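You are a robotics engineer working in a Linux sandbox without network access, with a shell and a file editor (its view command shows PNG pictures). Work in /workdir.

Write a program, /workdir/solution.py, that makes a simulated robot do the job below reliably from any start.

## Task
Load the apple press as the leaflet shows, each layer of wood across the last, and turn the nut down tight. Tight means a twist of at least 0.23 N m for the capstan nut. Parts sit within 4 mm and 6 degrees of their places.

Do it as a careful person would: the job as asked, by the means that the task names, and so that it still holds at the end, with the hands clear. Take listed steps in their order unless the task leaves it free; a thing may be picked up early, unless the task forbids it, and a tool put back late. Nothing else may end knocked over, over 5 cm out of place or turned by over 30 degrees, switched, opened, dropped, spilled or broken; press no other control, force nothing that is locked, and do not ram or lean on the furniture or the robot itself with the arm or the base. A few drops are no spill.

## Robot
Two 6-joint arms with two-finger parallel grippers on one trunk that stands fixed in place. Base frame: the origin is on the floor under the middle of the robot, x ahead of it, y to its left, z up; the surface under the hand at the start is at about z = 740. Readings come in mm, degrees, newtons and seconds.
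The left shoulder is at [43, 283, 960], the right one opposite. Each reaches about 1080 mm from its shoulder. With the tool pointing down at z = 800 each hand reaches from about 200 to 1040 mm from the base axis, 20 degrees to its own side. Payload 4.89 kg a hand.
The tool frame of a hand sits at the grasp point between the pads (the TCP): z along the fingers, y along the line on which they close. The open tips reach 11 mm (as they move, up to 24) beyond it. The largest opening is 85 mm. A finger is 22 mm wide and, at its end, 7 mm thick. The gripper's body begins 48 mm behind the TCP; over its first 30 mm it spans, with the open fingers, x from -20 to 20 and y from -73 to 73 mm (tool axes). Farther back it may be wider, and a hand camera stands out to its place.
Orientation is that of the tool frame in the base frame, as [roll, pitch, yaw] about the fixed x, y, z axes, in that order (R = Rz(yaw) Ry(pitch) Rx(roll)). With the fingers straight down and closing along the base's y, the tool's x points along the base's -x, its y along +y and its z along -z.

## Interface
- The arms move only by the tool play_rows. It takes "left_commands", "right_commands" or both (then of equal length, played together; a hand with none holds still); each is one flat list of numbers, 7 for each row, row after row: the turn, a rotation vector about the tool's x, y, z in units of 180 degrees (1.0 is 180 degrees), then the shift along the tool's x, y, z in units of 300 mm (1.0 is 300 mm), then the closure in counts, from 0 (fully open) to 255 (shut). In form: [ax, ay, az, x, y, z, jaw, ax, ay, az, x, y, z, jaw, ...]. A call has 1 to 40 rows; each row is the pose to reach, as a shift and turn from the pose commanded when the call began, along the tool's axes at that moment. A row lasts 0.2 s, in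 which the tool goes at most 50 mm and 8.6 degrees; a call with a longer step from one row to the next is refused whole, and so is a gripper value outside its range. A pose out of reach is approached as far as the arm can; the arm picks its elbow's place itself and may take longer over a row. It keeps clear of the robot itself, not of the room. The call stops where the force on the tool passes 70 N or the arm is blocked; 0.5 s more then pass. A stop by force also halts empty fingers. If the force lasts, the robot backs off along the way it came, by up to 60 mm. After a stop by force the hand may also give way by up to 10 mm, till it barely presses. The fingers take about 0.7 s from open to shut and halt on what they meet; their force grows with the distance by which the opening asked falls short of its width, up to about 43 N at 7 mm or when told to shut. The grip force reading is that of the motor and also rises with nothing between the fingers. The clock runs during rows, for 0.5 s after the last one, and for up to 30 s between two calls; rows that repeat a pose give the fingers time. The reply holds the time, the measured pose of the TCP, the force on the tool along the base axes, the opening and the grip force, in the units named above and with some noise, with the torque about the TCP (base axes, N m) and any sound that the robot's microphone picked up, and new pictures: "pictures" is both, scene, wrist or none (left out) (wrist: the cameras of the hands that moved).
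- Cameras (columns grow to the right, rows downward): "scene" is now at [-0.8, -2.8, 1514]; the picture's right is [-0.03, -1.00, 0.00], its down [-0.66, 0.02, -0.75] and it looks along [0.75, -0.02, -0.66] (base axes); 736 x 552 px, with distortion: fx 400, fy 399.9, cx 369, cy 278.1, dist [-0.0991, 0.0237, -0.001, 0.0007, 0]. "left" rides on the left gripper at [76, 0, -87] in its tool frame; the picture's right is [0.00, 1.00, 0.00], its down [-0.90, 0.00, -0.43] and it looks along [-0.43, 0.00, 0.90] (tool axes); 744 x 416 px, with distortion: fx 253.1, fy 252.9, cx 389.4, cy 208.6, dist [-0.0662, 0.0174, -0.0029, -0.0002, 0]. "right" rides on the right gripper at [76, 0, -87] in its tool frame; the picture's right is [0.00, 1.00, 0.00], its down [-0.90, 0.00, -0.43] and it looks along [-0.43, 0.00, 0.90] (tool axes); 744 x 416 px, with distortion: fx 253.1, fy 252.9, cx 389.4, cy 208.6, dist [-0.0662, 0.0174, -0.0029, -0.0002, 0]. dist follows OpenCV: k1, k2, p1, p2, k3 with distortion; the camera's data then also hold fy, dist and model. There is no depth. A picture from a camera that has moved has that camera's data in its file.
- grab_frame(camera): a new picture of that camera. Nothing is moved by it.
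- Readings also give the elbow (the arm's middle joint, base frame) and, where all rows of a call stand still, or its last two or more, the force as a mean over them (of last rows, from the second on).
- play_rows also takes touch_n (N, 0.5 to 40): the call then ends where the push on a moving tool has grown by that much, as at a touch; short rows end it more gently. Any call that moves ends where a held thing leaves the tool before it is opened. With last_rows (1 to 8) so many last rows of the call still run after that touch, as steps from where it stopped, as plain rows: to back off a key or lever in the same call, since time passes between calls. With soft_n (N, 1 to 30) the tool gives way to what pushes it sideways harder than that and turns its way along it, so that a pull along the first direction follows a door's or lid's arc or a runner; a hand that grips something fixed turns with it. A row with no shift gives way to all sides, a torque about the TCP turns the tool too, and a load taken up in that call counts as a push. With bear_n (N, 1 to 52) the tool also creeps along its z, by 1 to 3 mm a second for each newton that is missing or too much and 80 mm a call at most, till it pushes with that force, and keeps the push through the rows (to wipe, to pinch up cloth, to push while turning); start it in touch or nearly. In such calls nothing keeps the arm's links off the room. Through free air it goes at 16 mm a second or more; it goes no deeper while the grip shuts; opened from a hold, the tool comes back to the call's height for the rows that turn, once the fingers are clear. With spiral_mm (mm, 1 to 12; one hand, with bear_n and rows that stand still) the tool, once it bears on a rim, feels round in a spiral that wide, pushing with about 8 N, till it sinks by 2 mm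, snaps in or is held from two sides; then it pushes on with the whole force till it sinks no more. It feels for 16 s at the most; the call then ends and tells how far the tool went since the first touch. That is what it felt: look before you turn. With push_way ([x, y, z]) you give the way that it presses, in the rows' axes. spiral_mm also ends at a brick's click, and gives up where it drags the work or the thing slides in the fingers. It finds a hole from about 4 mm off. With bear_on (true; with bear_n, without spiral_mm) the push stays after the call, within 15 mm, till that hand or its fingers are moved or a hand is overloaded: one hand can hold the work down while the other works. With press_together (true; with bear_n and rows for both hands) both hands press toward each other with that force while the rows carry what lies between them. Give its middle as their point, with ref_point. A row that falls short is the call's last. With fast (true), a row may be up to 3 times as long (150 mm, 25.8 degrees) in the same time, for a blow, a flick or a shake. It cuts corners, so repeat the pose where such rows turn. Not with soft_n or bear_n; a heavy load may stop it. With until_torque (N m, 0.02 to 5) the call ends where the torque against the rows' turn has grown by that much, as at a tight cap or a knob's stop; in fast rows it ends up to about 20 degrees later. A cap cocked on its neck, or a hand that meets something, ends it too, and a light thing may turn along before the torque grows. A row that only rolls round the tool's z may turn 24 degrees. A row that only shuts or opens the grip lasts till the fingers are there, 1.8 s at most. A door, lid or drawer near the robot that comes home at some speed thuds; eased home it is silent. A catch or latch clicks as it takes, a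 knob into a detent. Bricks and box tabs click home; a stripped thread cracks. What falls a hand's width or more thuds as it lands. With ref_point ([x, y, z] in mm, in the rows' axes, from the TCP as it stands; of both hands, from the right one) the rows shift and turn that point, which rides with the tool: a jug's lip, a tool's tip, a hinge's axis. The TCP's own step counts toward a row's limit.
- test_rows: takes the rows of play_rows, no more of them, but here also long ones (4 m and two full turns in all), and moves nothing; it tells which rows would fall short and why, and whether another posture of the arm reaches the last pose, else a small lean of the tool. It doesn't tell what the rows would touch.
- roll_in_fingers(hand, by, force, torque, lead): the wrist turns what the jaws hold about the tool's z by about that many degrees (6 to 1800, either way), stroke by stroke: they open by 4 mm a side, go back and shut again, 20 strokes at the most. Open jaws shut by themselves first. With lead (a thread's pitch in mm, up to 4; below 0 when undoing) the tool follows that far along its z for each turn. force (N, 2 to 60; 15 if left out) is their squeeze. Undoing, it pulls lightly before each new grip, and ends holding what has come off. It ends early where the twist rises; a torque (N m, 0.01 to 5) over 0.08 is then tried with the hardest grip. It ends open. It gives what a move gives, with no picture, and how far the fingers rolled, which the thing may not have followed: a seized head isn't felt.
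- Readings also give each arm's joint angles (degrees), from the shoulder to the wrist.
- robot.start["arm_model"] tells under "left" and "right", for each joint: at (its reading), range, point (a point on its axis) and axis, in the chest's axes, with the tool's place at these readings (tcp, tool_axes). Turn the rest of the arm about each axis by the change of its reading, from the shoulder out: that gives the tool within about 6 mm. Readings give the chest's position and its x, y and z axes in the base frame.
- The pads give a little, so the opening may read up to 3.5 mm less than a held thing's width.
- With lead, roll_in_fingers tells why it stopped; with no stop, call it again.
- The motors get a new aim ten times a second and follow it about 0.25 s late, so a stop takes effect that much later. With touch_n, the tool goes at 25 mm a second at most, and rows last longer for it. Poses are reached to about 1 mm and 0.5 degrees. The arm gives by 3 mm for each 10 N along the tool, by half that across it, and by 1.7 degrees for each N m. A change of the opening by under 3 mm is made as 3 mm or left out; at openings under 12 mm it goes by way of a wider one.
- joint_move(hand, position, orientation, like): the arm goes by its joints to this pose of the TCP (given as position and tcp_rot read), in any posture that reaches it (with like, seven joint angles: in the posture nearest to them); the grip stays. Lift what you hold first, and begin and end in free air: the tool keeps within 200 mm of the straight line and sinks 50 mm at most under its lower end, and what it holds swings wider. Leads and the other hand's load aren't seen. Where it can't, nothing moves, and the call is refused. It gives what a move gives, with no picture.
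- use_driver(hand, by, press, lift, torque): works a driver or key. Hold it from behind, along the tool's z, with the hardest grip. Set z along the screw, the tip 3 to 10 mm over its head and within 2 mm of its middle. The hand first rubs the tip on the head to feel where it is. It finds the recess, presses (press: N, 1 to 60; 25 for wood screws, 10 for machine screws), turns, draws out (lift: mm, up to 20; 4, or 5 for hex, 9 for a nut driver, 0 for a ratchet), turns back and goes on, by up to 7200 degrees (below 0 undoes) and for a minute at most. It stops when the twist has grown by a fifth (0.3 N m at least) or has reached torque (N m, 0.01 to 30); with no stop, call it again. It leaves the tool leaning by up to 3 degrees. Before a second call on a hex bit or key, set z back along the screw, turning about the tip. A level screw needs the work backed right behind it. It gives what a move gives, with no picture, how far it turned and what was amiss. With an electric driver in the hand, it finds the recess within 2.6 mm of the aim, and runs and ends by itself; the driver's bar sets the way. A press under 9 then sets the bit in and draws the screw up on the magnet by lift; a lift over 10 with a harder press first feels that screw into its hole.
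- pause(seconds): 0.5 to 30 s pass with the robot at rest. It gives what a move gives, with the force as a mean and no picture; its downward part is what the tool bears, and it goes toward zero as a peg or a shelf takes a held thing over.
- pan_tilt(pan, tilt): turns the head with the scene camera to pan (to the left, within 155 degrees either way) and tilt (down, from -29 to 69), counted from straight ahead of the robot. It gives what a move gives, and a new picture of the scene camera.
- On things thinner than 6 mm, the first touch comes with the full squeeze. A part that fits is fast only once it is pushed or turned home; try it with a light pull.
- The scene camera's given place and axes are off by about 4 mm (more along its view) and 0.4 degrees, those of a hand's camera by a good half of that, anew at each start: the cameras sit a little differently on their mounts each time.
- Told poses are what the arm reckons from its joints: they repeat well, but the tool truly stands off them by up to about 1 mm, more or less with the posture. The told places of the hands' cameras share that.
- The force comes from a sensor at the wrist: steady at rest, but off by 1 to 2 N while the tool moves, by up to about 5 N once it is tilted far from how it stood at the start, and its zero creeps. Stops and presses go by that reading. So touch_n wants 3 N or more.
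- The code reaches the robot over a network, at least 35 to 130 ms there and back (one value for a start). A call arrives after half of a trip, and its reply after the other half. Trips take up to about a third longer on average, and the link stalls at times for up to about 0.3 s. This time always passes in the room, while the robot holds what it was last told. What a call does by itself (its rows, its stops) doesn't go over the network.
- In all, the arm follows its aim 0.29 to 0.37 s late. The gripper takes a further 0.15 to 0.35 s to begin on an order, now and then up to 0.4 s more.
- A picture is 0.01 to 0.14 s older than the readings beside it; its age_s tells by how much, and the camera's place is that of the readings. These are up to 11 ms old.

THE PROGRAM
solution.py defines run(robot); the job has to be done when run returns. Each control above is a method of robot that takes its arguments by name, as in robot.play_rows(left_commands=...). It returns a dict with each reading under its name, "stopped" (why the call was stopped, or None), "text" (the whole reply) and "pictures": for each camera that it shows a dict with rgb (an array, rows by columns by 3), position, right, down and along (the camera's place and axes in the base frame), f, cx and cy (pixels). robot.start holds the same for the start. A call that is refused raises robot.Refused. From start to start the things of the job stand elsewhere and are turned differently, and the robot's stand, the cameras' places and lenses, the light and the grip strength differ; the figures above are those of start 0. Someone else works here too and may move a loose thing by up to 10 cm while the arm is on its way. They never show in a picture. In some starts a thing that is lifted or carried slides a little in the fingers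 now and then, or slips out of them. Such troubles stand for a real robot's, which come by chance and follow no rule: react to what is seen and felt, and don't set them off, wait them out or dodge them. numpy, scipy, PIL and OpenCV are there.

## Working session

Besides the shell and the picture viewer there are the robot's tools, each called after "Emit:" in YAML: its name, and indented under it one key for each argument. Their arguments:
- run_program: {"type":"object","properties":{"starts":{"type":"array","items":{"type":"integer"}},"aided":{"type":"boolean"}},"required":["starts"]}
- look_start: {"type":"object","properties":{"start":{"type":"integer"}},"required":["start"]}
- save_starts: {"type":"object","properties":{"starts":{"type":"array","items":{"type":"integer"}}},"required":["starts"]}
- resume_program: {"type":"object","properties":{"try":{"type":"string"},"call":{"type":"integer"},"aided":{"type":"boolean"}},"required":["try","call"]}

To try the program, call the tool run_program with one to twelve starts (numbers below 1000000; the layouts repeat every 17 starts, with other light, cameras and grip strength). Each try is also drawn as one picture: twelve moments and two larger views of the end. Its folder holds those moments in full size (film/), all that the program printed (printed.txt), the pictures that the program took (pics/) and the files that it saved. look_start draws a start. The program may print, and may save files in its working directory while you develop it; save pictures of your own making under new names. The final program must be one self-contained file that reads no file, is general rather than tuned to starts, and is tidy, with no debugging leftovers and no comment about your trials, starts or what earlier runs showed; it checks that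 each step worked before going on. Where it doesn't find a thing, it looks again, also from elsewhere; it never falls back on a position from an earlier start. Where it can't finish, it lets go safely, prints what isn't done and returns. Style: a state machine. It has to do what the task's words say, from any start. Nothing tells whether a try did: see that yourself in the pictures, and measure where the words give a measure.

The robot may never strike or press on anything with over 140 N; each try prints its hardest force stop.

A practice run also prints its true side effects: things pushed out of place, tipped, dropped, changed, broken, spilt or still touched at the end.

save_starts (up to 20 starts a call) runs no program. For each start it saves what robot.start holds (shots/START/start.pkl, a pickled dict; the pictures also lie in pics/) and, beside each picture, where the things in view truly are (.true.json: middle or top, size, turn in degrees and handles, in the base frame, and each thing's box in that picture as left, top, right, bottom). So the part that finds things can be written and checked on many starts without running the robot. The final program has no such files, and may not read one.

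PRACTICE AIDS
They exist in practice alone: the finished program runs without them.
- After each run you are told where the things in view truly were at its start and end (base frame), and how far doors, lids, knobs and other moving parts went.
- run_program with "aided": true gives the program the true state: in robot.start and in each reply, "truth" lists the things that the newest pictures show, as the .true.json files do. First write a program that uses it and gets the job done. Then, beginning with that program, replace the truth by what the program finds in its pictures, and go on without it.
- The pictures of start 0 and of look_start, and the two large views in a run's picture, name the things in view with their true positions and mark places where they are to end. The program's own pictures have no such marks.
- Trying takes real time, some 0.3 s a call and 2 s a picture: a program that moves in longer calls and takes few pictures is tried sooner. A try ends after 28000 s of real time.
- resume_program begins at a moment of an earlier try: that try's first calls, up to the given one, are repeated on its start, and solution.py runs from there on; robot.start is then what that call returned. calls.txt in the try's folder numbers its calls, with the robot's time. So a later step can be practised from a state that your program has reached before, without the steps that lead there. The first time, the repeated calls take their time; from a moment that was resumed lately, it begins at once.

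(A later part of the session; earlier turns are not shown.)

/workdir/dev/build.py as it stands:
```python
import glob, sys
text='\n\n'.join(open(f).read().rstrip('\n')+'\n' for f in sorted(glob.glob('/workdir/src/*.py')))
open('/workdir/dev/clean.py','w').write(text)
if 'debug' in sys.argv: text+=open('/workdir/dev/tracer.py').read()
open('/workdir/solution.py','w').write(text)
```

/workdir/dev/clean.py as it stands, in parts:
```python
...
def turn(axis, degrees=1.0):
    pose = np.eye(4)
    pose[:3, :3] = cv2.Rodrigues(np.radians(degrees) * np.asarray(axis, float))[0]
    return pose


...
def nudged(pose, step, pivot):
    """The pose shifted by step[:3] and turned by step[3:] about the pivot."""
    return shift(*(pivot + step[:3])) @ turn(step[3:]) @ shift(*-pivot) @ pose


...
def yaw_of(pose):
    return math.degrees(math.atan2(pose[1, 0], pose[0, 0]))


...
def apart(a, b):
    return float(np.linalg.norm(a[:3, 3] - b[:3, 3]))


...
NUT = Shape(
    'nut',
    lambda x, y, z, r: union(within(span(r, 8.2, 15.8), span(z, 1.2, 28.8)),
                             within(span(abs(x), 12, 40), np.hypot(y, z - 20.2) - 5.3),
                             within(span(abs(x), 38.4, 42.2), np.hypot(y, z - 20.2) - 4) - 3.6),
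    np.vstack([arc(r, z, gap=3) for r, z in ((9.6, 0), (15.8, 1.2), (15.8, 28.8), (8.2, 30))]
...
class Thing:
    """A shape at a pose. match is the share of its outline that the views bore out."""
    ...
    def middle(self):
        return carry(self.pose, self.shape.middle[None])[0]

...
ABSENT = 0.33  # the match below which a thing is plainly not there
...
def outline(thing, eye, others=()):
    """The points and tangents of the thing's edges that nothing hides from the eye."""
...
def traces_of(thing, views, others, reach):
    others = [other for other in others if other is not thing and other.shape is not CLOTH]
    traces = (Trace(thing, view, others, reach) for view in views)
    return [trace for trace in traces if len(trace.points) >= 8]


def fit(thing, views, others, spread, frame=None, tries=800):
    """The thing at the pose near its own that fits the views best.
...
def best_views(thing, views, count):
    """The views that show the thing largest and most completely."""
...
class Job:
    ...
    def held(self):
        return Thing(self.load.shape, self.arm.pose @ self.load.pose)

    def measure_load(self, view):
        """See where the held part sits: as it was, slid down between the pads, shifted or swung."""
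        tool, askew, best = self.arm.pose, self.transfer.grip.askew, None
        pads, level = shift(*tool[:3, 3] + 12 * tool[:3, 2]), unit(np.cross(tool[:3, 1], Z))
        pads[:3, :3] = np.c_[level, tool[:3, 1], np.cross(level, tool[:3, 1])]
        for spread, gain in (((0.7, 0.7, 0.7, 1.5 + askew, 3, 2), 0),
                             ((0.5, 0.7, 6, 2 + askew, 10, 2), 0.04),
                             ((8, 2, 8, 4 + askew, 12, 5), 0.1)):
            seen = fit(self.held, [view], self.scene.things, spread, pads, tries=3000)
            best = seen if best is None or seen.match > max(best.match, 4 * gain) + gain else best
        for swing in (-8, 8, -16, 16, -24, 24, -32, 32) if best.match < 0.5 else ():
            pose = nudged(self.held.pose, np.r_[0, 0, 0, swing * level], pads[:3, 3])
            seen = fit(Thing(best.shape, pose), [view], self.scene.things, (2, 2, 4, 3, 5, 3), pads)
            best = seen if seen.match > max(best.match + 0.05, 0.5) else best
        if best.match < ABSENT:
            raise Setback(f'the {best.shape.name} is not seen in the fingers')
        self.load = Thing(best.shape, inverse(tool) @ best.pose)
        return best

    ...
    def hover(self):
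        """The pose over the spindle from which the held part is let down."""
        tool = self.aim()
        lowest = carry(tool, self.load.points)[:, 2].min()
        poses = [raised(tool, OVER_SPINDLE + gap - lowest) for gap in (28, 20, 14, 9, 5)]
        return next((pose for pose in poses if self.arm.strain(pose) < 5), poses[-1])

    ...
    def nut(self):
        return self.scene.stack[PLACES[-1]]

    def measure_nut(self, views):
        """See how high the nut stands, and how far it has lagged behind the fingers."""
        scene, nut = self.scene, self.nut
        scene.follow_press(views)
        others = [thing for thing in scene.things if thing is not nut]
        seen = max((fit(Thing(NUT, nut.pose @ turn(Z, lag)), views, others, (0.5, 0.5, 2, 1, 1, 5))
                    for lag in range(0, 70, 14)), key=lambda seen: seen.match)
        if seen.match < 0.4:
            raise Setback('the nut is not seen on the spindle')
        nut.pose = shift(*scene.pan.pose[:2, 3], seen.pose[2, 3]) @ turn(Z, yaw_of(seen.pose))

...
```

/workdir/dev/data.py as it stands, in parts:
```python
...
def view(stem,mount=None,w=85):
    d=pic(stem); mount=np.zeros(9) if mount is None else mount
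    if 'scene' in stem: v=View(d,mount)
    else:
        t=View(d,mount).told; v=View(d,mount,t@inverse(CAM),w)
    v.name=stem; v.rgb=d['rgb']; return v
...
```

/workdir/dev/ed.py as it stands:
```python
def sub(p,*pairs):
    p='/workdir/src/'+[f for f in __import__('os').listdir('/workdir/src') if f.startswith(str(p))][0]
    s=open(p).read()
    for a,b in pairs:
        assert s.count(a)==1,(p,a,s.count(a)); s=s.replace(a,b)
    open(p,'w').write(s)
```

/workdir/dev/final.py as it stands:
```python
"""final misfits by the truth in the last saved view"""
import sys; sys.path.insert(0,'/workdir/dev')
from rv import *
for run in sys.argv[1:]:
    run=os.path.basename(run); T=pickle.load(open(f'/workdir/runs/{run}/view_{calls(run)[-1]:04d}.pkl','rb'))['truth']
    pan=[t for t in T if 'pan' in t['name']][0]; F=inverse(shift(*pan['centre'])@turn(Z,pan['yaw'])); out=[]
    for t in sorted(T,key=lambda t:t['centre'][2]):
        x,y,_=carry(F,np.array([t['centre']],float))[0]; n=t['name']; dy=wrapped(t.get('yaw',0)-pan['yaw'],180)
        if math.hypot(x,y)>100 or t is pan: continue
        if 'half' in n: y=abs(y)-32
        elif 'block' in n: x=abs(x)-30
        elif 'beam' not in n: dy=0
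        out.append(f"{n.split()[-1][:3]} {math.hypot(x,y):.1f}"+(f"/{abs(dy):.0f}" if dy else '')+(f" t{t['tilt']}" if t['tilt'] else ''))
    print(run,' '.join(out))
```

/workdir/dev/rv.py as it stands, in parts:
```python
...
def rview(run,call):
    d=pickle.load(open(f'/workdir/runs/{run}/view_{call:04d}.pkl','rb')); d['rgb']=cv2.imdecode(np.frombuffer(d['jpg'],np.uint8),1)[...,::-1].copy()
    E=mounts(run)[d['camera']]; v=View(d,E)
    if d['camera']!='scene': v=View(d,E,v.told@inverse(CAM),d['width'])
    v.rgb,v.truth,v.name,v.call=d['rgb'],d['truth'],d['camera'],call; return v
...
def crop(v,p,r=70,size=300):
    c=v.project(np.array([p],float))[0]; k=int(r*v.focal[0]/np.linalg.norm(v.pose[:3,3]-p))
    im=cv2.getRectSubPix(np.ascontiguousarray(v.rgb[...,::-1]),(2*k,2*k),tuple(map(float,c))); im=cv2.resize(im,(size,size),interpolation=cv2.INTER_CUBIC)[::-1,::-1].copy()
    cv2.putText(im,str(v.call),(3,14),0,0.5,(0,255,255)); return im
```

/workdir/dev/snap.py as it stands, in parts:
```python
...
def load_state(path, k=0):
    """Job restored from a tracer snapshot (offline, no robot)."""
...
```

```bash
cd /workdir && export OMP_NUM_THREADS=1 OPENBLAS_NUM_THREADS=1 && PYTHONPATH=dev python3 - <<'E'
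from ed import sub
sub(70,('''        for swing in (-8, 8, -16, 16, -24, 24, -32, 32) if best.match < 0.5 else ():
            pose = nudged(self.held.pose, np.r_[0, 0, 0, swing * level], pads[:3, 3])
            seen = fit(Thing(best.shape, pose), [view], self.scene.things, (2, 2, 4, 3, 5, 3), pads)
            best = seen if seen.match > max(best.match + 0.05, 0.5) else best
        if best.match < ABSENT:
''','''        far_off = [(0, swing) for swing in (-8, 8, -16, 16, -24, 24, -32, 32)]
        far_off += [(slide, 0) for slide in (-14, 14, -28, 28)]
        for slide, swing in far_off if best.match < 0.55 else ():
            pose = nudged(self.held.pose, np.r_[slide * level, swing * level], pads[:3, 3])
            spread = (6 if slide else 2, 2, 4, 3, 5, 3)
            seen = fit(Thing(best.shape, pose), [view], self.scene.things, spread, pads)
            best = seen if seen.match > max(best.match + 0.05, 0.5) else best
        if best.match < 0.42:
'''),
('''        """See how high the nut stands, and how far it has lagged behind the fingers."""''',
 '''        """See how high the nut stands and where its arms point."""'''),
('''        seen = max((fit(Thing(NUT, nut.pose @ turn(Z, lag)), views, others, (0.5, 0.5, 2, 1, 1, 5))
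                    for lag in range(0, 70, 14)), key=lambda seen: seen.match)
        if seen.match < 0.4:
''','''        seen = max((fit(Thing(NUT, nut.pose @ turn(Z, yaw)), views, others, (0.5, 0.5, 2, 1, 1, 5))
                    for yaw in range(0, 180, 12)), key=lambda seen: seen.match)
        if seen.match < NUT.least:
'''))
E
python3 dev/build.py debug; cat > w/t31.py <<'E'
import sys,time; sys.path.insert(0,'/workdir/dev')
from rv import *
run='026_start60'
job=load_state(f'runs/{run}/state_0163_RECOVER.pkl',9)
v=rview(run,163)
job.arm.told=v.tool
t=time.time(); b=job.measure_load(v); print(b.match,b.middle.round(1),yaw_of(b.pose),time.time()-t,[t['centre'] for t in v.truth if 'block' in t['name']])
print(job.hover()[:3,3])
run='026_start57'
job=load_state(f'runs/{run}/state_0344_RECOVER.pkl',6)
for c in (342,355,368):
    t=time.time(); job.measure_nut([rview(run,c)]); print(yaw_of(job.nut.pose),job.nut.pose[2,3],time.time()-t)
E
python3 w/t31.py
```

```text
0.7665189306251107 [ 654.3 -145.4  976.8] -102.24407109284451 0.2257683277130127 [[654.0, -147.0, 977.0], [912.0, -376.0, 761.0], [780.0, -420.0, 749.0]]Traceback (most recent call last):
  File "/workdir/w/t31.py", line 8, in <module>
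    print(job.hover()[:3,3])
          ~~~~~~~~~^^
  File "/workdir/dev/clean.py", line 1601, in hover
    tool = self.aim()
  File "/workdir/dev/clean.py", line 1597, in aim
    raise Setback(f'the {load.shape.name} has slid too far in the fingers')
clean.Setback: the block has slid too far in the fingers
```

```bash
cd /workdir && export OMP_NUM_THREADS=1 OPENBLAS_NUM_THREADS=1 && cat > w/t32.py <<'E'
import sys; sys.path.insert(0,'/workdir/dev')
from rv import *
run='026_start60'
vs=[rview(run,c) for c in (175,178,180,183)]
ims=[crop(v,np.array([747,-487,755.]),90,300) for v in vs]
ims+=[crop(v,np.array([773,-114,790.]),70,300) for v in vs]
cv2.imwrite('w/a.png',np.vstack([np.hstack(ims[:4]),np.hstack(ims[4:])]))
E
python3 w/t32.py; grep -n "have washer" runs/026_start60/log.txt | cut -c1-150
```

```text
48:   have washer m0.78 [746.8, -486.5, 750.1] yaw 0.0 tilt 1.8 | ERR [-0.3, 0.6, 0.5] dyaw 0.0 true tilt 0
399:   have washer m0.67 [773.4, -114.1, 760.0] yaw -0.7 tilt 14.5 | ERR [26.7, 373.7, 10.4] dyaw 0.0 true tilt 0
463:   have washer m0.76 [746.5, -486.1, 751.1] yaw 0.0 tilt 1.6 | ERR [-0.5, 1.0, 1.6] dyaw 0.0 true tilt 0
```

View /workdir/w/a.png

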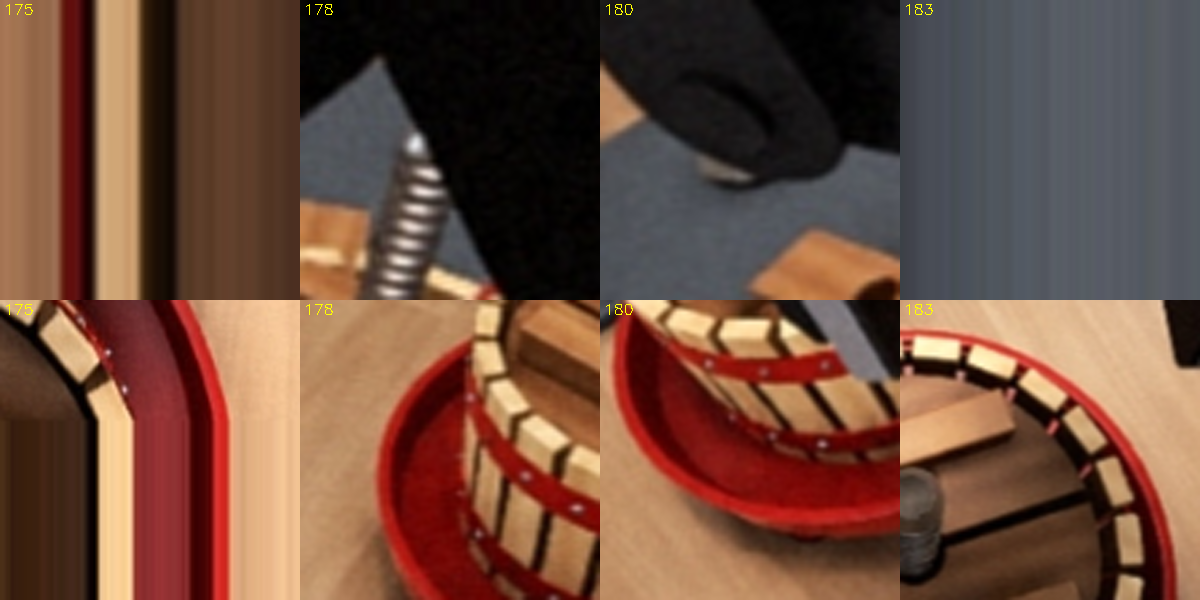

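```bash
cd /workdir && export OMP_NUM_THREADS=1 OPENBLAS_NUM_THREADS=1 && PYTHONPATH=dev python3 - <<'E'
from ed import sub
sub(70,('''        """Whether the views show enough of the thing's outline to judge it by."""
        return any(len(trace.points) > 0.6 * len(outline(thing, trace.view.pose[:3, 3])[0])
                   for trace in traces_of(thing, best_views(thing, views, 3), self.things, 1))
''','''        """Whether a view from near by shows enough of the thing's outline to judge it by."""
        near = [view for view in views if apart(view.pose, thing.pose) < 500]
        return any(len(trace.points) > 0.6 * len(outline(thing, trace.view.pose[:3, 3])[0])
                   for trace in traces_of(thing, best_views(thing, near, 3), self.things, 1))
'''))
E
python3 dev/build.py debug; sed -i "/job.hover/d" w/t31.py; python3 w/t31.py; awk 'length>100' src/*.py; cat dev/resume.txt; cp -r src w/src_v8
```

```text
0.7665189306251107 [ 654.3 -145.4  976.8] -102.24407109284451 0.2360548973083496 [[654.0, -147.0, 977.0], [912.0, -376.0, 761.0], [780.0, -420.0, 749.0]]
-54.03865600668503 926.1408850421082 0.41251063346862793
-55.08518801907761 926.2440385166266 0.4122180938720703
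-56.43954818559372 926.0625342347735 0.4096980094909668
/workdir/runs/023_start45/state_0143_SEARCH.pkl
```

Emit:
run_program:
  starts: [63,64,65,66,67,68]
  aided: true

```text
start 63: the program ran to its end; ended at 1049 s after 479 calls; force stops 0; side effects: none; picture: runs/027_start63/film.png
truly, at the start (base frame, mm): apple press pan middle [791.0, -64.0, 840.0], turned -92.0 degrees; slatted cage middle [948.0, 263.0, 790.0], turned -77.0 degrees; pomace bag middle [703.0, 138.0, 766.0], turned -90.0 degrees; pomace bag middle [858.0, -440.0, 766.0], turned -90.0 degrees; half-moon board middle [688.0, 282.0, 763.0], turned -90.0 degrees; press block middle [880.0, -252.0, 761.0], turned 127.0 degrees; half-moon board middle [856.0, 119.0, 763.0], turned 180.0 degrees; press block middle [844.0, -348.0, 761.0], turned 89.0 degrees; cross beam middle [758.0, -300.0, 760.0], turned -90.0 degrees; iron washer middle [716.0, -483.0, 753.0], turned -30.0 degrees; capstan nut middle [680.0, -251.0, 765.0], turned 124.0 degrees; cage board middle [780.0, 210.0, 745.0], turned -90.0 degrees; block board middle [783.0, -370.0, 749.0], turned -90.0 degrees
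truly, at the end (base frame, mm): apple press pan middle [791.0, -64.0, 840.0], turned -92.0 degrees; slatted cage middle [791.0, -65.0, 822.0], turned -108.0 degrees; pomace bag middle [790.0, -64.0, 829.0], turned -152.0 degrees; pomace bag middle [791.0, -67.0, 796.0], turned -92.0 degrees; half-moon board middle [823.0, -65.0, 859.0], turned -92.0 degrees; press block middle [789.0, -94.0, 883.0], turned 89.0 degrees; half-moon board middle [758.0, -63.0, 859.0], turned 87.0 degrees; press block middle [791.0, -35.0, 883.0], turned 88.0 degrees; cross beam middle [790.0, -64.0, 904.0], turned 88.0 degrees; iron washer middle [791.0, -65.0, 917.0], turned 135.0 degrees; capstan nut middle [791.0, -64.0, 936.0], turned -82.0 degrees
The bag is in its place.
The bag is in its place.
The cage is in its place.
The half-moon board is in its place.
grasp: stopped in row 8 (left hand): the held thing left the tool; the commanded pose is now the measured one
The half-moon board is in its place.
grasp: stopped in row 7 (right hand): the held thing left the tool; the commanded pose is now the measured one
The block is in its place.
The block is in its place.
The beam is in its place.
The washer is in its place.
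grasp: the nut is not between the fingers
The nut is in its place.
The nut is tight, at 0.36 N m.
The press is loaded and tight.

start 64: the program ran to its end; ended at 1033 s after 499 calls; force stops 0; side effects: none; picture: runs/027_start64/film.png
truly, at the start (base frame, mm): apple press pan middle [834.0, -29.0, 840.0], turned -95.0 degrees; slatted cage middle [937.0, 375.0, 790.0], turned -9.0 degrees; pomace bag middle [753.0, 188.0, 766.0], turned -90.0 degrees; pomace bag middle [887.0, -433.0, 766.0], turned -8.0 degrees; half-moon board middle [738.0, 332.0, 763.0], turned -90.0 degrees; press block middle [899.0, -198.0, 761.0], turned -81.0 degrees; half-moon board middle [981.0, 180.0, 762.0], turned -138.0 degrees; press block middle [964.0, -282.0, 761.0], turned -150.0 degrees; cross beam middle [805.0, -250.0, 760.0], turned -90.0 degrees; iron washer middle [766.0, -394.0, 761.0], turned 162.0 degrees; capstan nut middle [730.0, -250.0, 765.0], turned -90.0 degrees; block board middle [830.0, -320.0, 749.0], turned -90.0 degrees
truly, at the end (base frame, mm): apple press pan middle [833.0, -31.0, 840.0], turned -95.0 degrees; slatted cage middle [834.0, -33.0, 822.0], turned -46.0 degrees; pomace bag middle [833.0, -31.0, 829.0], turned -155.0 degrees; pomace bag middle [833.0, -33.0, 796.0], turned -97.0 degrees; half-moon board middle [865.0, -34.0, 859.0], turned -96.0 degrees; press block middle [835.0, -2.0, 883.0], turned -94.0 degrees; half-moon board middle [801.0, -28.0, 859.0], turned 85.0 degrees; press block middle [830.0, -61.0, 883.0], turned -95.0 degrees; cross beam middle [833.0, -32.0, 904.0], turned -94.0 degrees; iron washer middle [834.0, -31.0, 917.0], turned 70.0 degrees; capstan nut middle [833.0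, -31.0, 936.0], turned 171.0 degrees
The bag is in its place.
grasp: stopped in row 8 (left hand): the held thing left the tool; the commanded pose is now the measured one
The bag is in its place.
The cage is in its place.
carry: stopped in row 4 (left hand): the held thing left the tool; the commanded pose is now the measured one
The half-moon board is in its place.
The half-moon board is in its place.
The block is in its place.
The block is in its place.
lower: the beam does not go down
The beam is in its place.
The washer is in its place.
The nut is in its place.
The nut is tight, at 0.34 N m.
The press is loaded and tight.

start 65: the program ran to its end; ended at 1225 s after 532 calls; force stops 0; side effects: none; picture: runs/027_start65/film.png
truly, at the start (base frame, mm): apple press pan middle [770.0, 27.0, 840.0], turned -84.0 degrees; slatted cage middle [807.0, 403.0, 792.0], turned -93.0 degrees; pomace bag middle [652.0, 237.0, 766.0], turned -91.0 degrees; pomace bag middle [800.0, -334.0, 766.0], turned -90.0 degrees; half-moon board middle [581.0, 389.0, 762.0], turned -58.0 degrees; press block middle [861.0, -145.0, 761.0], turned -64.0 degrees; half-moon board middle [805.0, 216.0, 763.0], turned 179.0 degrees; press block middle [762.0, -193.0, 761.0], turned -164.0 degrees; cross beam middle [700.0, -194.0, 760.0], turned -90.0 degrees; iron washer middle [673.0, -326.0, 759.0], turned 96.0 degrees; capstan nut middle [615.0, -165.0, 765.0], turned -161.0 degrees; block board middle [725.0, -264.0, 749.0], turned -90.0 degrees; cage board middle [730.0, 308.0, 745.0], turned -91.0 degrees
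truly, at the end (base frame, mm): apple press pan middle [769.0, 26.0, 840.0], turned -85.0 degrees; slatted cage middle [768.0, 26.0, 822.0], turned 177.0 degrees; pomace bag middle [769.0, 26.0, 829.0], turned -86.0 degrees; pomace bag middle [771.0, 25.0, 796.0], turned -25.0 degrees; half-moon board middle [802.0, 30.0, 859.0], turned -84.0 degrees; press block middle [765.0, 56.0, 883.0], turned -84.0 degrees; half-moon board middle [737.0, 23.0, 859.0], turned 95.0 degrees; press block middle [771.0, -3.0, 883.0], turned 96.0 degrees; cross beam middle [769.0, 26.0, 904.0], turned -84.0 degrees; iron washer middle [769.0, 26.0, 917.0], turned 171.0 degrees; capstan nut middle [769.0, 26.0, 936.0], turned -134.0 degrees
The bag is in its place.
The bag is in its place.
The cage is in its place.
carry: stopped in row 9 (left hand): the held thing left the tool; the commanded pose is now the measured one
carry: stopped in row 5 (left hand): the held thing left the tool; the commanded pose is now the measured one
lower: the half-moon board does not go down
lower: the half-moon board does not go down
The half-moon board is in its place.
The half-moon board is in its place.
The block is in its place.
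The block is in its place.
The beam is in its place.
The washer is in its place.
The nut is in its place.
The nut is tight, at 0.34 N m.
The press is loaded and tight.

start 66: the program ran to its end; ended at 896 s after 414 calls; force stops 0; side effects: none; picture: runs/027_start66/film.png
truly, at the start (base frame, mm): apple press pan middle [837.0, -22.0, 840.0], turned -86.0 degrees; slatted cage middle [984.0, 359.0, 789.0], turned -49.0 degrees; pomace bag middle [753.0, 188.0, 766.0], turned -90.0 degrees; pomace bag middle [894.0, -433.0, 766.0], turned -75.0 degrees; half-moon board middle [738.0, 332.0, 763.0], turned -90.0 degrees; press block middle [938.0, -228.0, 761.0], turned -95.0 degrees; half-moon board middle [933.0, 172.0, 763.0], turned -11.0 degrees; press block middle [906.0, -314.0, 761.0], turned 95.0 degrees; cross beam middle [801.0, -219.0, 760.0], turned 55.0 degrees; iron washer middle [763.0, -378.0, 761.0], turned 167.0 degrees; capstan nut middle [667.0, -380.0, 755.0], turned 131.0 degrees; cage board middle [830.0, 260.0, 745.0], turned -90.0 degrees
truly, at the end (base frame, mm): apple press pan middle [837.0, -22.0, 840.0], turned -86.0 degrees; slatted cage middle [838.0, -23.0, 822.0], turned -89.0 degrees; pomace bag middle [837.0, -22.0, 829.0], turned 154.0 degrees; pomace bag middle [838.0, -24.0, 796.0], turned -147.0 degrees; half-moon board middle [805.0, -24.0, 859.0], turned 94.0 degrees; press block middle [835.0, 7.0, 883.0], turned -87.0 degrees; half-moon board middle [870.0, -19.0, 859.0], turned -86.0 degrees; press block middle [839.0, -52.0, 883.0], turned 94.0 degrees; cross beam middle [838.0, -22.0, 904.0], turned 94.0 degrees; iron washer middle [837.0, -22.0, 917.0], turned -40.0 degrees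; capstan nut middle [837.0, -22.0, 936.0], turned 149.0 degrees
The bag is in its place.
The bag is in its place.
The cage is in its place.
grasp: the half-moon board is not between the fingers
The half-moon board is in its place.
The half-moon board is in its place.
The block is in its place.
The block is in its place.
The beam is in its place.
The washer is in its place.
The nut is in its place.
The nut is tight, at 0.33 N m.
The press is loaded and tight.

start 67: the program ran to its end; ended at 883 s after 394 calls; force stops 0; side effects: none; picture: runs/027_start67/film.png
truly, at the start (base frame, mm): apple press pan middle [809.0, -79.0, 840.0], turned -95.0 degrees; slatted cage middle [939.0, 302.0, 789.0], turned 166.0 degrees; pomace bag middle [703.0, 138.0, 766.0], turned -90.0 degrees; pomace bag middle [855.0, -440.0, 766.0], turned -90.0 degrees; half-moon board middle [674.0, 306.0, 763.0], turned -36.0 degrees; press block middle [801.0, -238.0, 761.0], turned -78.0 degrees; half-moon board middle [901.0, 103.0, 763.0], turned 170.0 degrees; press block middle [831.0, -323.0, 761.0], turned 66.0 degrees; cross beam middle [947.0, -281.0, 755.0], turned 85.0 degrees; iron washer middle [718.0, -406.0, 758.0], turned 74.0 degrees; capstan nut middle [680.0, -300.0, 765.0], turned -90.0 degrees; block board middle [780.0, -370.0, 749.0], turned -90.0 degrees; cage board middle [780.0, 210.0, 745.0], turned -90.0 degrees
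truly, at the end (base frame, mm): apple press pan middle [809.0, -79.0, 840.0], turned -95.0 degrees; slatted cage middle [809.0, -79.0, 822.0], turned 134.0 degrees; pomace bag middle [808.0, -79.0, 829.0], turned 146.0 degrees; pomace bag middle [810.0, -81.0, 796.0], turned -95.0 degrees; half-moon board middle [842.0, -81.0, 859.0], turned -95.0 degrees; press block middle [811.0, -50.0, 883.0], turned -95.0 degrees; half-moon board middle [777.0, -75.0, 859.0], turned 85.0 degrees; press block middle [805.0, -110.0, 883.0], turned 85.0 degrees; cross beam middle [808.0, -80.0, 904.0], turned 85.0 degrees; iron washer middle [809.0, -79.0, 917.0], turned 79.0 degrees; capstan nut middle [809.0, -79.0, 936.0], turned 115.0 degrees
The bag is in its place.
The bag is in its place.
The cage is in its place.
The half-moon board is in its place.
The half-moon board is in its place.
grasp: the fingers met something on the way to the block
The block is in its place.
The block is in its place.
The beam is in its place.
The washer is in its place.
The nut is in its place.
The nut is tight, at 0.32 N m.
The press is loaded and tight.

start 68: the program ran to its end; ended at 870 s after 396 calls; force stops 0; side effects: none; picture: runs/027_start68/film.png
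truly, at the start (base frame, mm): apple press pan middle [729.0, -40.0, 840.0], turned -94.0 degrees; slatted cage middle [826.0, 389.0, 790.0], turned -90.0 degrees; pomace bag middle [650.0, 188.0, 766.0], turned -90.0 degrees; pomace bag middle [805.0, -390.0, 766.0], turned -90.0 degrees; half-moon board middle [575.0, 357.0, 762.0], turned -135.0 degrees; press block middle [810.0, -210.0, 761.0], turned -90.0 degrees; half-moon board middle [812.0, 201.0, 763.0], turned 175.0 degrees; press block middle [810.0, -270.0, 761.0], turned -90.0 degrees; cross beam middle [705.0, -250.0, 760.0], turned -90.0 degrees; iron washer middle [698.0, -353.0, 753.0], turned 48.0 degrees; capstan nut middle [559.0, -361.0, 755.0], turned 114.0 degrees; cage board middle [728.0, 260.0, 745.0], turned -90.0 degrees; block board middle [730.0, -320.0, 749.0], turned -90.0 degrees
truly, at the end (base frame, mm): apple press pan middle [730.0, -42.0, 840.0], turned -93.0 degrees; slatted cage middle [729.0, -43.0, 822.0], turned 135.0 degrees; pomace bag middle [729.0, -42.0, 829.0], turned 160.0 degrees; pomace bag middle [729.0, -40.0, 796.0], turned -97.0 degrees; half-moon board middle [698.0, -40.0, 859.0], turned 86.0 degrees; press block middle [727.0, -73.0, 883.0], turned -93.0 degrees; half-moon board middle [761.0, -45.0, 859.0], turned -94.0 degrees; press block middle [731.0, -13.0, 883.0], turned -93.0 degrees; cross beam middle [730.0, -42.0, 904.0], turned -93.0 degrees; iron washer middle [729.0, -42.0, 917.0], turned 76.0 degrees; capstan nut middle [730.0, -42.0, 936.0], turned 139.0 degrees
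The bag is in its place.
The bag is in its place.
The cage is in its place.
The half-moon board is in its place.
The half-moon board is in its place.
The block is in its place.
The block is in its place.
The beam is in its place.
The washer is in its place.
The nut is in its place.
The nut is tight, at 0.32 N m.
The press is loaded and tight.
```

```bash
cd /workdir && export OMP_NUM_THREADS=1 OPENBLAS_NUM_THREADS=1 && python3 dev/final.py runs/027* | cut -c1-260; grep -n "SETBACK" runs/027*/log.txt | cut -c1-170
```

```text
027_start63 bag 3.0 cag 1.0 bag 1.0 boa 0.1 boa 1.0/1 blo 1.0/1 blo 1.4 bea 1.0 was 1.0 nut 0.0
027_start64 bag 2.0 cag 2.2 bag 0.0 boa 0.2/1 boa 0.2 blo 1.1/1 blo 0.4 bea 1.0/1 was 1.0 nut 0.0
027_start65 bag 2.2 cag 1.0 bag 0.0 boa 1.7/1 boa 0.2 blo 1.4/1 blo 1.1/1 bea 0.0/1 was 0.0 nut 0.0
027_start66 bag 2.2 cag 1.4 bag 0.0 boa 0.2 boa 1.3 blo 0.9/1 blo 0.1 bea 1.0 was 0.0 nut 0.0
027_start67 bag 2.2 cag 0.0 bag 1.0 boa 1.4 boa 1.2 blo 1.1 blo 1.8 bea 1.4 was 0.0 nut 0.0
027_start68 bag 2.2 cag 1.4 bag 1.0 boa 0.3/1 boa 1.6/1 blo 1.8 blo 1.1 bea 0.0 was 1.0 nut 0.0
runs/027_start63/log.txt:276:** SETBACK stopped in row 8 (left hand): the held thing left the tool; the commanded pose is now the measured one
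runs/027_start63/log.txt:383:** SETBACK stopped in row 7 (right hand): the held thing left the tool; the commanded pose is now the measured one
runs/027_start63/log.txt:631:** SETBACK the nut is not between the fingers
runs/027_start64/log.txt:127:** SETBACK stopped in row 8 (left hand): the held thing left the tool; the commanded pose is now the measured one
runs/027_start64/log.txt:306:** SETBACK stopped in row 4 (left hand): the held thing left the tool; the commanded pose is now the measured one
runs/027_start64/log.txt:616:** SETBACK the beam does not go down
runs/027_start65/log.txt:227:** SETBACK stopped in row 9 (left hand): the held thing left the tool; the commanded pose is now the measured one
runs/027_start65/log.txt:288:** SETBACK stopped in row 5 (left hand): the held thing left the tool; the commanded pose is now the measured one
runs/027_start65/log.txt:390:** SETBACK the half-moon board does not go down
runs/027_start65/log.txt:433:** SETBACK the half-moon board does not go down
runs/027_start66/log.txt:239:** SETBACK the half-moon board is not between the fingers
runs/027_start67/log.txt:321:** SETBACK the fingers met something on the way to the block
```

```bash
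cd /workdir && echo 63; sed -n 618,632p runs/027_start63/log.txt | cut -c1-175; echo 64; sed -n 560,625p runs/027_start64/log.txt | cut -c1-175 | grep -v "have "
```

```text
63
  #288 t0 grab  {'camera': 'right'}
    fit[measure] nut n1 m0.80 moved [0.0, 0.8, -0.2] [679.1, -250.5, 750.5] yaw 123.6 tilt 0.7 | ERR [-0.7, 0.6, 0.5] dyaw -0.4 true tilt 0
    fit[measure] nut n1 m0.56 moved [-0.9, 2.6, -6.5] [677.2, -247.0, 774.0] yaw -57.1 tilt 172.3 | ERR [-1.6, 2.4, -5.8] dyaw -1.1 true tilt 0
    fit[measure] nut n1 m0.79 moved [0.1, 0.3, 0.0] [679.3, -250.3, 750.0] yaw 123.7 tilt 0.0 | ERR [-0.7, 0.7, 0.0] dyaw -0.3 true tilt 0
    fit[refit] nut n1 m0.79 moved [0.1, 0.7, -0.0] [679.2, -250.7, 750.6] yaw 123.6 tilt 0.8 | ERR [-0.7, 0.5, 0.6] dyaw -0.4 true tilt 0
    fit[measure] nut n4 m0.72 moved [0.1, 0.2, 0.4] [679.3, -251.4, 751.1] yaw 123.6 tilt 1.4 | ERR [-0.6, -0.0, 1.0] dyaw -0.4 true tilt 0
    fit[measure] nut n4 m0.50 moved [0.0, 0.7, -0.7] [679.3, -250.6, 780.0] yaw -56.4 tilt 179.8 | ERR [-0.7, 0.4, -0.0] dyaw -0.4 true tilt 0
    fit[measure] nut n4 m0.72 moved [0.0, 0.6, 0.4] [679.3, -250.8, 750.4] yaw 123.5 tilt 0.1 | ERR [-0.7, 0.2, 0.4] dyaw -0.5 true tilt 0
== GRASP at call 288
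  #289 t620 play 2  r [678.6, -252.0, 823.6] [180.0, -0.1, -56.7] w47.3 F[-0.4, -0.1, 0.3] T[0.0, -0.05, -0.03]
  #290 t621 play 3  r [678.7, -252.1, 823.8] [180.0, -0.1, -56.7] w47.3 F[-0.31, 0.0, 0.08] T[0.0, -0.05, -0.04]
  #291 t624 play 10 {'touch_n': 5.0} r [679.0, -252.0, 778.7] [180.0, -0.1, -56.7] w47.3 F[0.0, 0.2, 0.0] T[-0.03, 0.01, -0.04]
  #292 t626 play 3  r [678.9, -252.0, 778.7] [-180.0, -0.1, -56.3] w0.0 F[-0.06, 0.13, 0.03] T[-0.01, -0.02, -0.04]
** SETBACK the nut is not between the fingers
== RECOVER at call 292
64
  #240 t0 grab  {'camera': 'right'}
    fit[measure] beam n1 m0.71 moved [-0.0, 0.7, 0.6] [805.2, -250.2, 751.8] yaw 90.0 tilt 0.1 | ERR [0.2, -0.1, 1.8] dyaw 0.0 true tilt 0
    fit[measure] beam n1 m0.71 moved [0.0, 1.3, 0.2] [805.2, -248.8, 750.2] yaw 90.0 tilt 0.1 | ERR [0.2, 1.2, 0.2] dyaw 0.0 true tilt 0
    fit[refit] beam n1 m0.70 moved [-0.0, 0.7, 0.5] [805.2, -250.2, 751.7] yaw 90.1 tilt 0.1 | ERR [0.2, -0.1, 1.7] dyaw 0.1 true tilt 0
    fit[refit] nut n1 m0.72 moved [-0.1, -0.2, -0.2] [729.6, -249.7, 750.8] yaw 90.0 tilt 1.1 | ERR [-0.1, 0.3, 0.8] dyaw -0.0 true tilt 0
== GRASP at call 240
  #241 t512 play 2  r [803.3, -274.2, 824.7] [-179.9, 22.2, -90.0] w50.0 F[-0.5, 1.8, -0.8] T[-0.17, -0.09, -0.04]
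  #242 t513 play 3  r [803.3, -274.2, 824.7] [-179.9, 22.2, -90.0] w50.0 F[-0.46, 1.83, -0.72] T[-0.18, -0.1, -0.05]
  #243 t516 play 9 {'touch_n': 5.0} r [803.1, -257.6, 782.6] [180.0, 22.2, -90.0] w50.0 F[0.2, 1.8, -0.6] T[-0.19, 0.0, 0.01]
  #244 t517 play 3  r [803.2, -257.7, 783.1] [-179.9, 21.9, -90.0] w34.0 F[0.14, 1.64, -0.32] T[-0.1, 0.01, 0.02]
  #245 t519 play 7 {'touch_n': 15} r [803.3, -257.6, 817.4] [180.0, 21.8, -90.0] w34.0 F[-0.1, 2.1, -1.6] T[-0.19, -0.03, -0.05]
== CARRY at call 245
  #246 t523 play 13  r [755.7, -77.3, 1001.2] [-179.9, 22.0, -94.5] w34.0 F[-0.1, 1.6, -1.5] T[-0.14, -0.04, -0.03]
  #247 t0 grab  {'camera': 'right'}
    fit[measure_load] beam n1 m0.70 moved [-1.4, -0.1, 1.0] [757.0, -68.6, 969.3] yaw 85.5 tilt 0.3 | ERR [1.0, 1.5, 1.3] dyaw 0.5 true tilt 0
    fit[measure_load] beam n1 m0.70 moved [-1.4, -0.3, 1.2] [756.9, -68.7, 969.5] yaw 85.6 tilt 0.5 | ERR [1.0, 1.3, 1.5] dyaw 0.6 true tilt 0
    fit[measure_load] beam n1 m0.72 moved [-1.4, -0.6, 1.4] [756.9, -69.0, 969.6] yaw 85.6 tilt 0.4 | ERR [1.0, 1.0, 1.6] dyaw 0.6 true tilt 0
  #248 t524 play 2  r [755.8, -77.5, 1001.4] [-179.8, 22.0, -94.5] w34.0 F[0.0, 1.64, -1.46] T[-0.14, -0.05, -0.04]
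  #249 t528 play 18 {'touch_n': 5.0} r [833.1, -38.7, 999.4] [-179.9, 22.0, -94.5] w34.0 F[0.1, 1.2, -1.7] T[-0.08, -0.01, -0.02]
  #250 t0 grab  {'camera': 'right'}
    fit[measure_load] beam n1 m0.70 moved [-0.2, -0.3, 0.2] [834.2, -30.3, 967.7] yaw 85.6 tilt 0.3 | ERR [0.3, 0.7, 0.7] dyaw 0.6 true tilt 0
    fit[measure_load] beam n1 m0.70 moved [-0.2, -0.3, 0.1] [834.2, -30.2, 967.6] yaw 85.6 tilt 0.3 | ERR [0.3, 0.8, 0.6] dyaw 0.6 true tilt 0
    fit[measure_load] beam n1 m0.69 moved [-0.2, -0.5, 0.3] [834.2, -30.4, 967.8] yaw 85.6 tilt 0.4 | ERR [0.2, 0.6, 0.8] dyaw 0.6 true tilt 0
    fit[follow_press] pan n1 m0.63 moved [-0.8, 0.0, 0.0] [834.0, -30.3, 740.0] yaw 0.2 tilt 0.1 | ERR [-0.1, -1.3, 0.0] dyaw 0.0 true tilt 0
== LOWER at call 250
  #251 t529 play 2  r [833.1, -38.7, 999.7] [-179.3, 22.6, -94.3] w34.0 F[-0.1, 1.8, -1.6] T[-0.16, -0.03, -0.04]
  #252 t531 play 6 {'touch_n': 5.0} r [832.5, -38.5, 973.4] [-179.9, 22.0, -94.5] w34.0 F[-0.3, 1.7, -1.1] T[-0.16, -0.05, -0.03]
  #253 t533 play 5 {'touch_n': 5.0} r [832.4, -37.9, 969.2] [-179.7, 22.4, -94.4] w34.0 F[0.0, 3.9, -2.2] T[-0.09, 0.0, -0.02] !! stopped in row 5 (right hand): the force on t
  #254 t0 grab  {'camera': 'right'}
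    fit[measure_load] beam n1 m0.72 moved [-0.2, -0.2, 0.1] [833.4, -29.5, 937.7] yaw 85.8 tilt 0.3 | ERR [0.5, 1.5, 0.7] dyaw 0.8 true tilt 0
    fit[measure_load] beam n1 m0.73 moved [-0.2, -0.2, 0.1] [833.4, -29.5, 937.7] yaw 85.8 tilt 0.4 | ERR [0.5, 1.5, 0.7] dyaw 0.8 true tilt 0
    fit[measure_load] beam n1 m0.71 moved [-0.2, -0.3, 0.2] [833.4, -29.6, 937.7] yaw 85.8 tilt 0.4 | ERR [0.4, 1.4, 0.7] dyaw 0.8 true tilt 0
  #255 t534 play 1 {'touch_n': 15} r [832.5, -39.1, 974.6] [-179.7, 22.3, -94.4] w34.0 F[-0.3, 1.6, -1.7] T[-0.13, -0.06, -0.05]
  #256 t535 play 2  r [832.5, -39.0, 975.1] [-179.3, 22.0, -94.6] w34.0 F[-0.1, 1.6, -2.5] T[-0.09, -0.04, -0.05]
  #257 t536 play 1 {'touch_n': 5.0} r [833.0, -38.0, 973.2] [-179.3, 22.5, -94.6] w34.0 F[0.1, 1.7, -1.2] T[-0.16, 0.0, -0.03]
  #258 t538 play 5 {'touch_n': 5.0} r [833.5, -38.1, 964.4] [-179.2, 22.3, -94.6] w34.0 F[-0.3, 4.9, -0.1] T[-0.02, -0.08, -0.04]
  #259 t539 play 7 {'touch_n': 5.0} r [832.3, -37.9, 943.7] [-179.2, 22.4, -94.5] w34.0 F[1.5, 5.5, -2.9] T[-0.09, 0.07, 0.0] !! stopped in row 7 (right hand): the force on th
  #260 t0 grab  {'camera': 'right'}
    fit[measure_load] beam n1 m0.63 moved [0.2, -0.2, 0.2] [833.8, -29.7, 912.3] yaw 85.3 tilt 0.2 | ERR [0.8, 0.3, 1.3] dyaw 0.3 true tilt 1
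    fit[measure_load] beam n1 m0.64 moved [0.2, -0.2, 0.2] [833.8, -29.7, 912.3] yaw 85.3 tilt 0.2 | ERR [0.8, 0.3, 1.3] dyaw 0.3 true tilt 1
    fit[measure_load] beam n1 m0.65 moved [0.2, -0.4, 0.3] [833.8, -29.9, 912.4] yaw 85.3 tilt 0.1 | ERR [0.8, 0.1, 1.4] dyaw 0.3 true tilt 1
  #261 t540 play 1 {'touch_n': 15} r [832.2, -37.8, 948.0] [-179.6, 22.2, -94.6] w34.0 F[1.0, 7.3, -3.5] T[-0.11, 0.0, -0.04]
  #262 t541 play 2  r [832.7, -37.8, 948.4] [-179.1, 22.4, -94.2] w34.0 F[-1.4, 6.5, -2.3] T[-0.06, -0.06, -0.04]
  #263 t543 play 4 {'touch_n': 5.0} r [832.1, -37.8, 942.0] [-179.1, 22.3, -94.3] w34.0 F[-0.4, 5.3, -1.8] T[-0.15, -0.03, -0.04] !! stopped in row 4 (right hand): the force o
  #264 t0 grab  {'camera': 'right'}
    fit[measure_load] beam n1 m0.65 moved [-0.1, -0.3, 0.0] [833.5, -29.9, 910.6] yaw 85.4 tilt 0.2 | ERR [0.5, 0.1, 1.6] dyaw 0.4 true tilt 1
    fit[measure_load] beam n1 m0.65 moved [-0.1, -0.2, -0.0] [833.6, -29.9, 910.6] yaw 85.4 tilt 0.2 | ERR [0.5, 0.1, 1.6] dyaw 0.4 true tilt 1
    fit[measure_load] beam n1 m0.65 moved [-0.1, -0.3, 0.0] [833.5, -30.0, 910.6] yaw 85.4 tilt 0.1 | ERR [0.5, 0.0, 1.6] dyaw 0.4 true tilt 1
  #265 t544 play 1 {'touch_n': 15} r [833.2, -37.8, 946.4] [-179.1, 22.3, -94.3] w34.0 F[0.3, 7.6, -3.4] T[-0.19, -0.02, -0.04]
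  #266 t545 play 2  r [832.4, -38.0, 947.2] [-179.4, 22.3, -94.3] w34.0 F[1.2, 9.8, -3.5] T[-0.09, -0.07, -0.06]
  #267 t546 play 4 {'touch_n': 5.0} r [832.4, -38.1, 947.1] [-179.2, 22.5, -94.2] w34.0 F[0.5, 5.6, -2.7] T[-0.12, -0.01, -0.03] !! stopped in row 3 (right hand): the force on
  #268 t0 grab  {'camera': 'right'}
    fit[measure_load] beam n1 m0.70 moved [0.2, 0.1, -0.3] [834.0, -30.0, 915.4] yaw 85.7 tilt 0.2 | ERR [-0.0, -0.0, 1.4] dyaw -0.3 true tilt 1
    fit[measure_load] beam n1 m0.69 moved [0.2, 0.2, -0.3] [834.0, -30.0, 915.4] yaw 85.7 tilt 0.2 | ERR [-0.0, 0.0, 1.4] dyaw -0.3 true tilt 1
    fit[measure_load] beam n1 m0.70 moved [0.2, 0.2, -0.4] [834.0, -29.9, 915.3] yaw 85.7 tilt 0.2 | ERR [-0.0, 0.1, 1.3] dyaw -0.3 true tilt 1
  #269 t547 play 1 {'touch_n': 15} r [832.2, -37.9, 950.4] [-179.7, 22.3, -94.3] w34.0 F[0.6, 9.5, -4.0] T[-0.02, -0.04, -0.04]
** SETBACK the beam does not go down
== RECOVER at call 269
  #270 t548 play 3  r [832.2, -37.9, 950.5] [-179.7, 22.3, -94.3] w34.0 F[0.32, 9.19, -3.83] T[0.03, -0.03, -0.03]
  #271 t550 play 6 {'touch_n': 15} r [832.8, -40.5, 980.7] [-179.6, 22.1, -94.4] w34.0 F[0.0, 2.1, -1.9] T[-0.17, -0.02, -0.05]
== CARRY at call 271
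  #272 t551 play 2  r [832.6, -40.3, 999.3] [-179.7, 22.1, -94.4] w34.0 F[0.3, 1.7, -1.2] T[-0.16, 0.03, -0.02]
  #273 t552 play 1 {'touch_n': 5.0} r [832.8, -38.5, 1000.4] [-179.1, 22.1, -94.1] w34.0 F[0.0, 2.1, -1.3] T[-0.2, -0.02, -0.04]
  #274 t0 grab  {'camera': 'right'}
    fit[measure_load] beam n1 m0.70 moved [-0.5, 0.3, 0.1] [833.9, -30.2, 968.7] yaw 85.7 tilt 0.1 | ERR [-0.1, 0.8, 0.7] dyaw -0.3 true tilt 1
    fit[measure_load] beam n1 m0.70 moved [-0.5, 0.3, 0.1] [833.9, -30.2, 968.8] yaw 85.7 tilt 0.1 | ERR [-0.1, 0.8, 0.8] dyaw -0.3 true tilt 1
```

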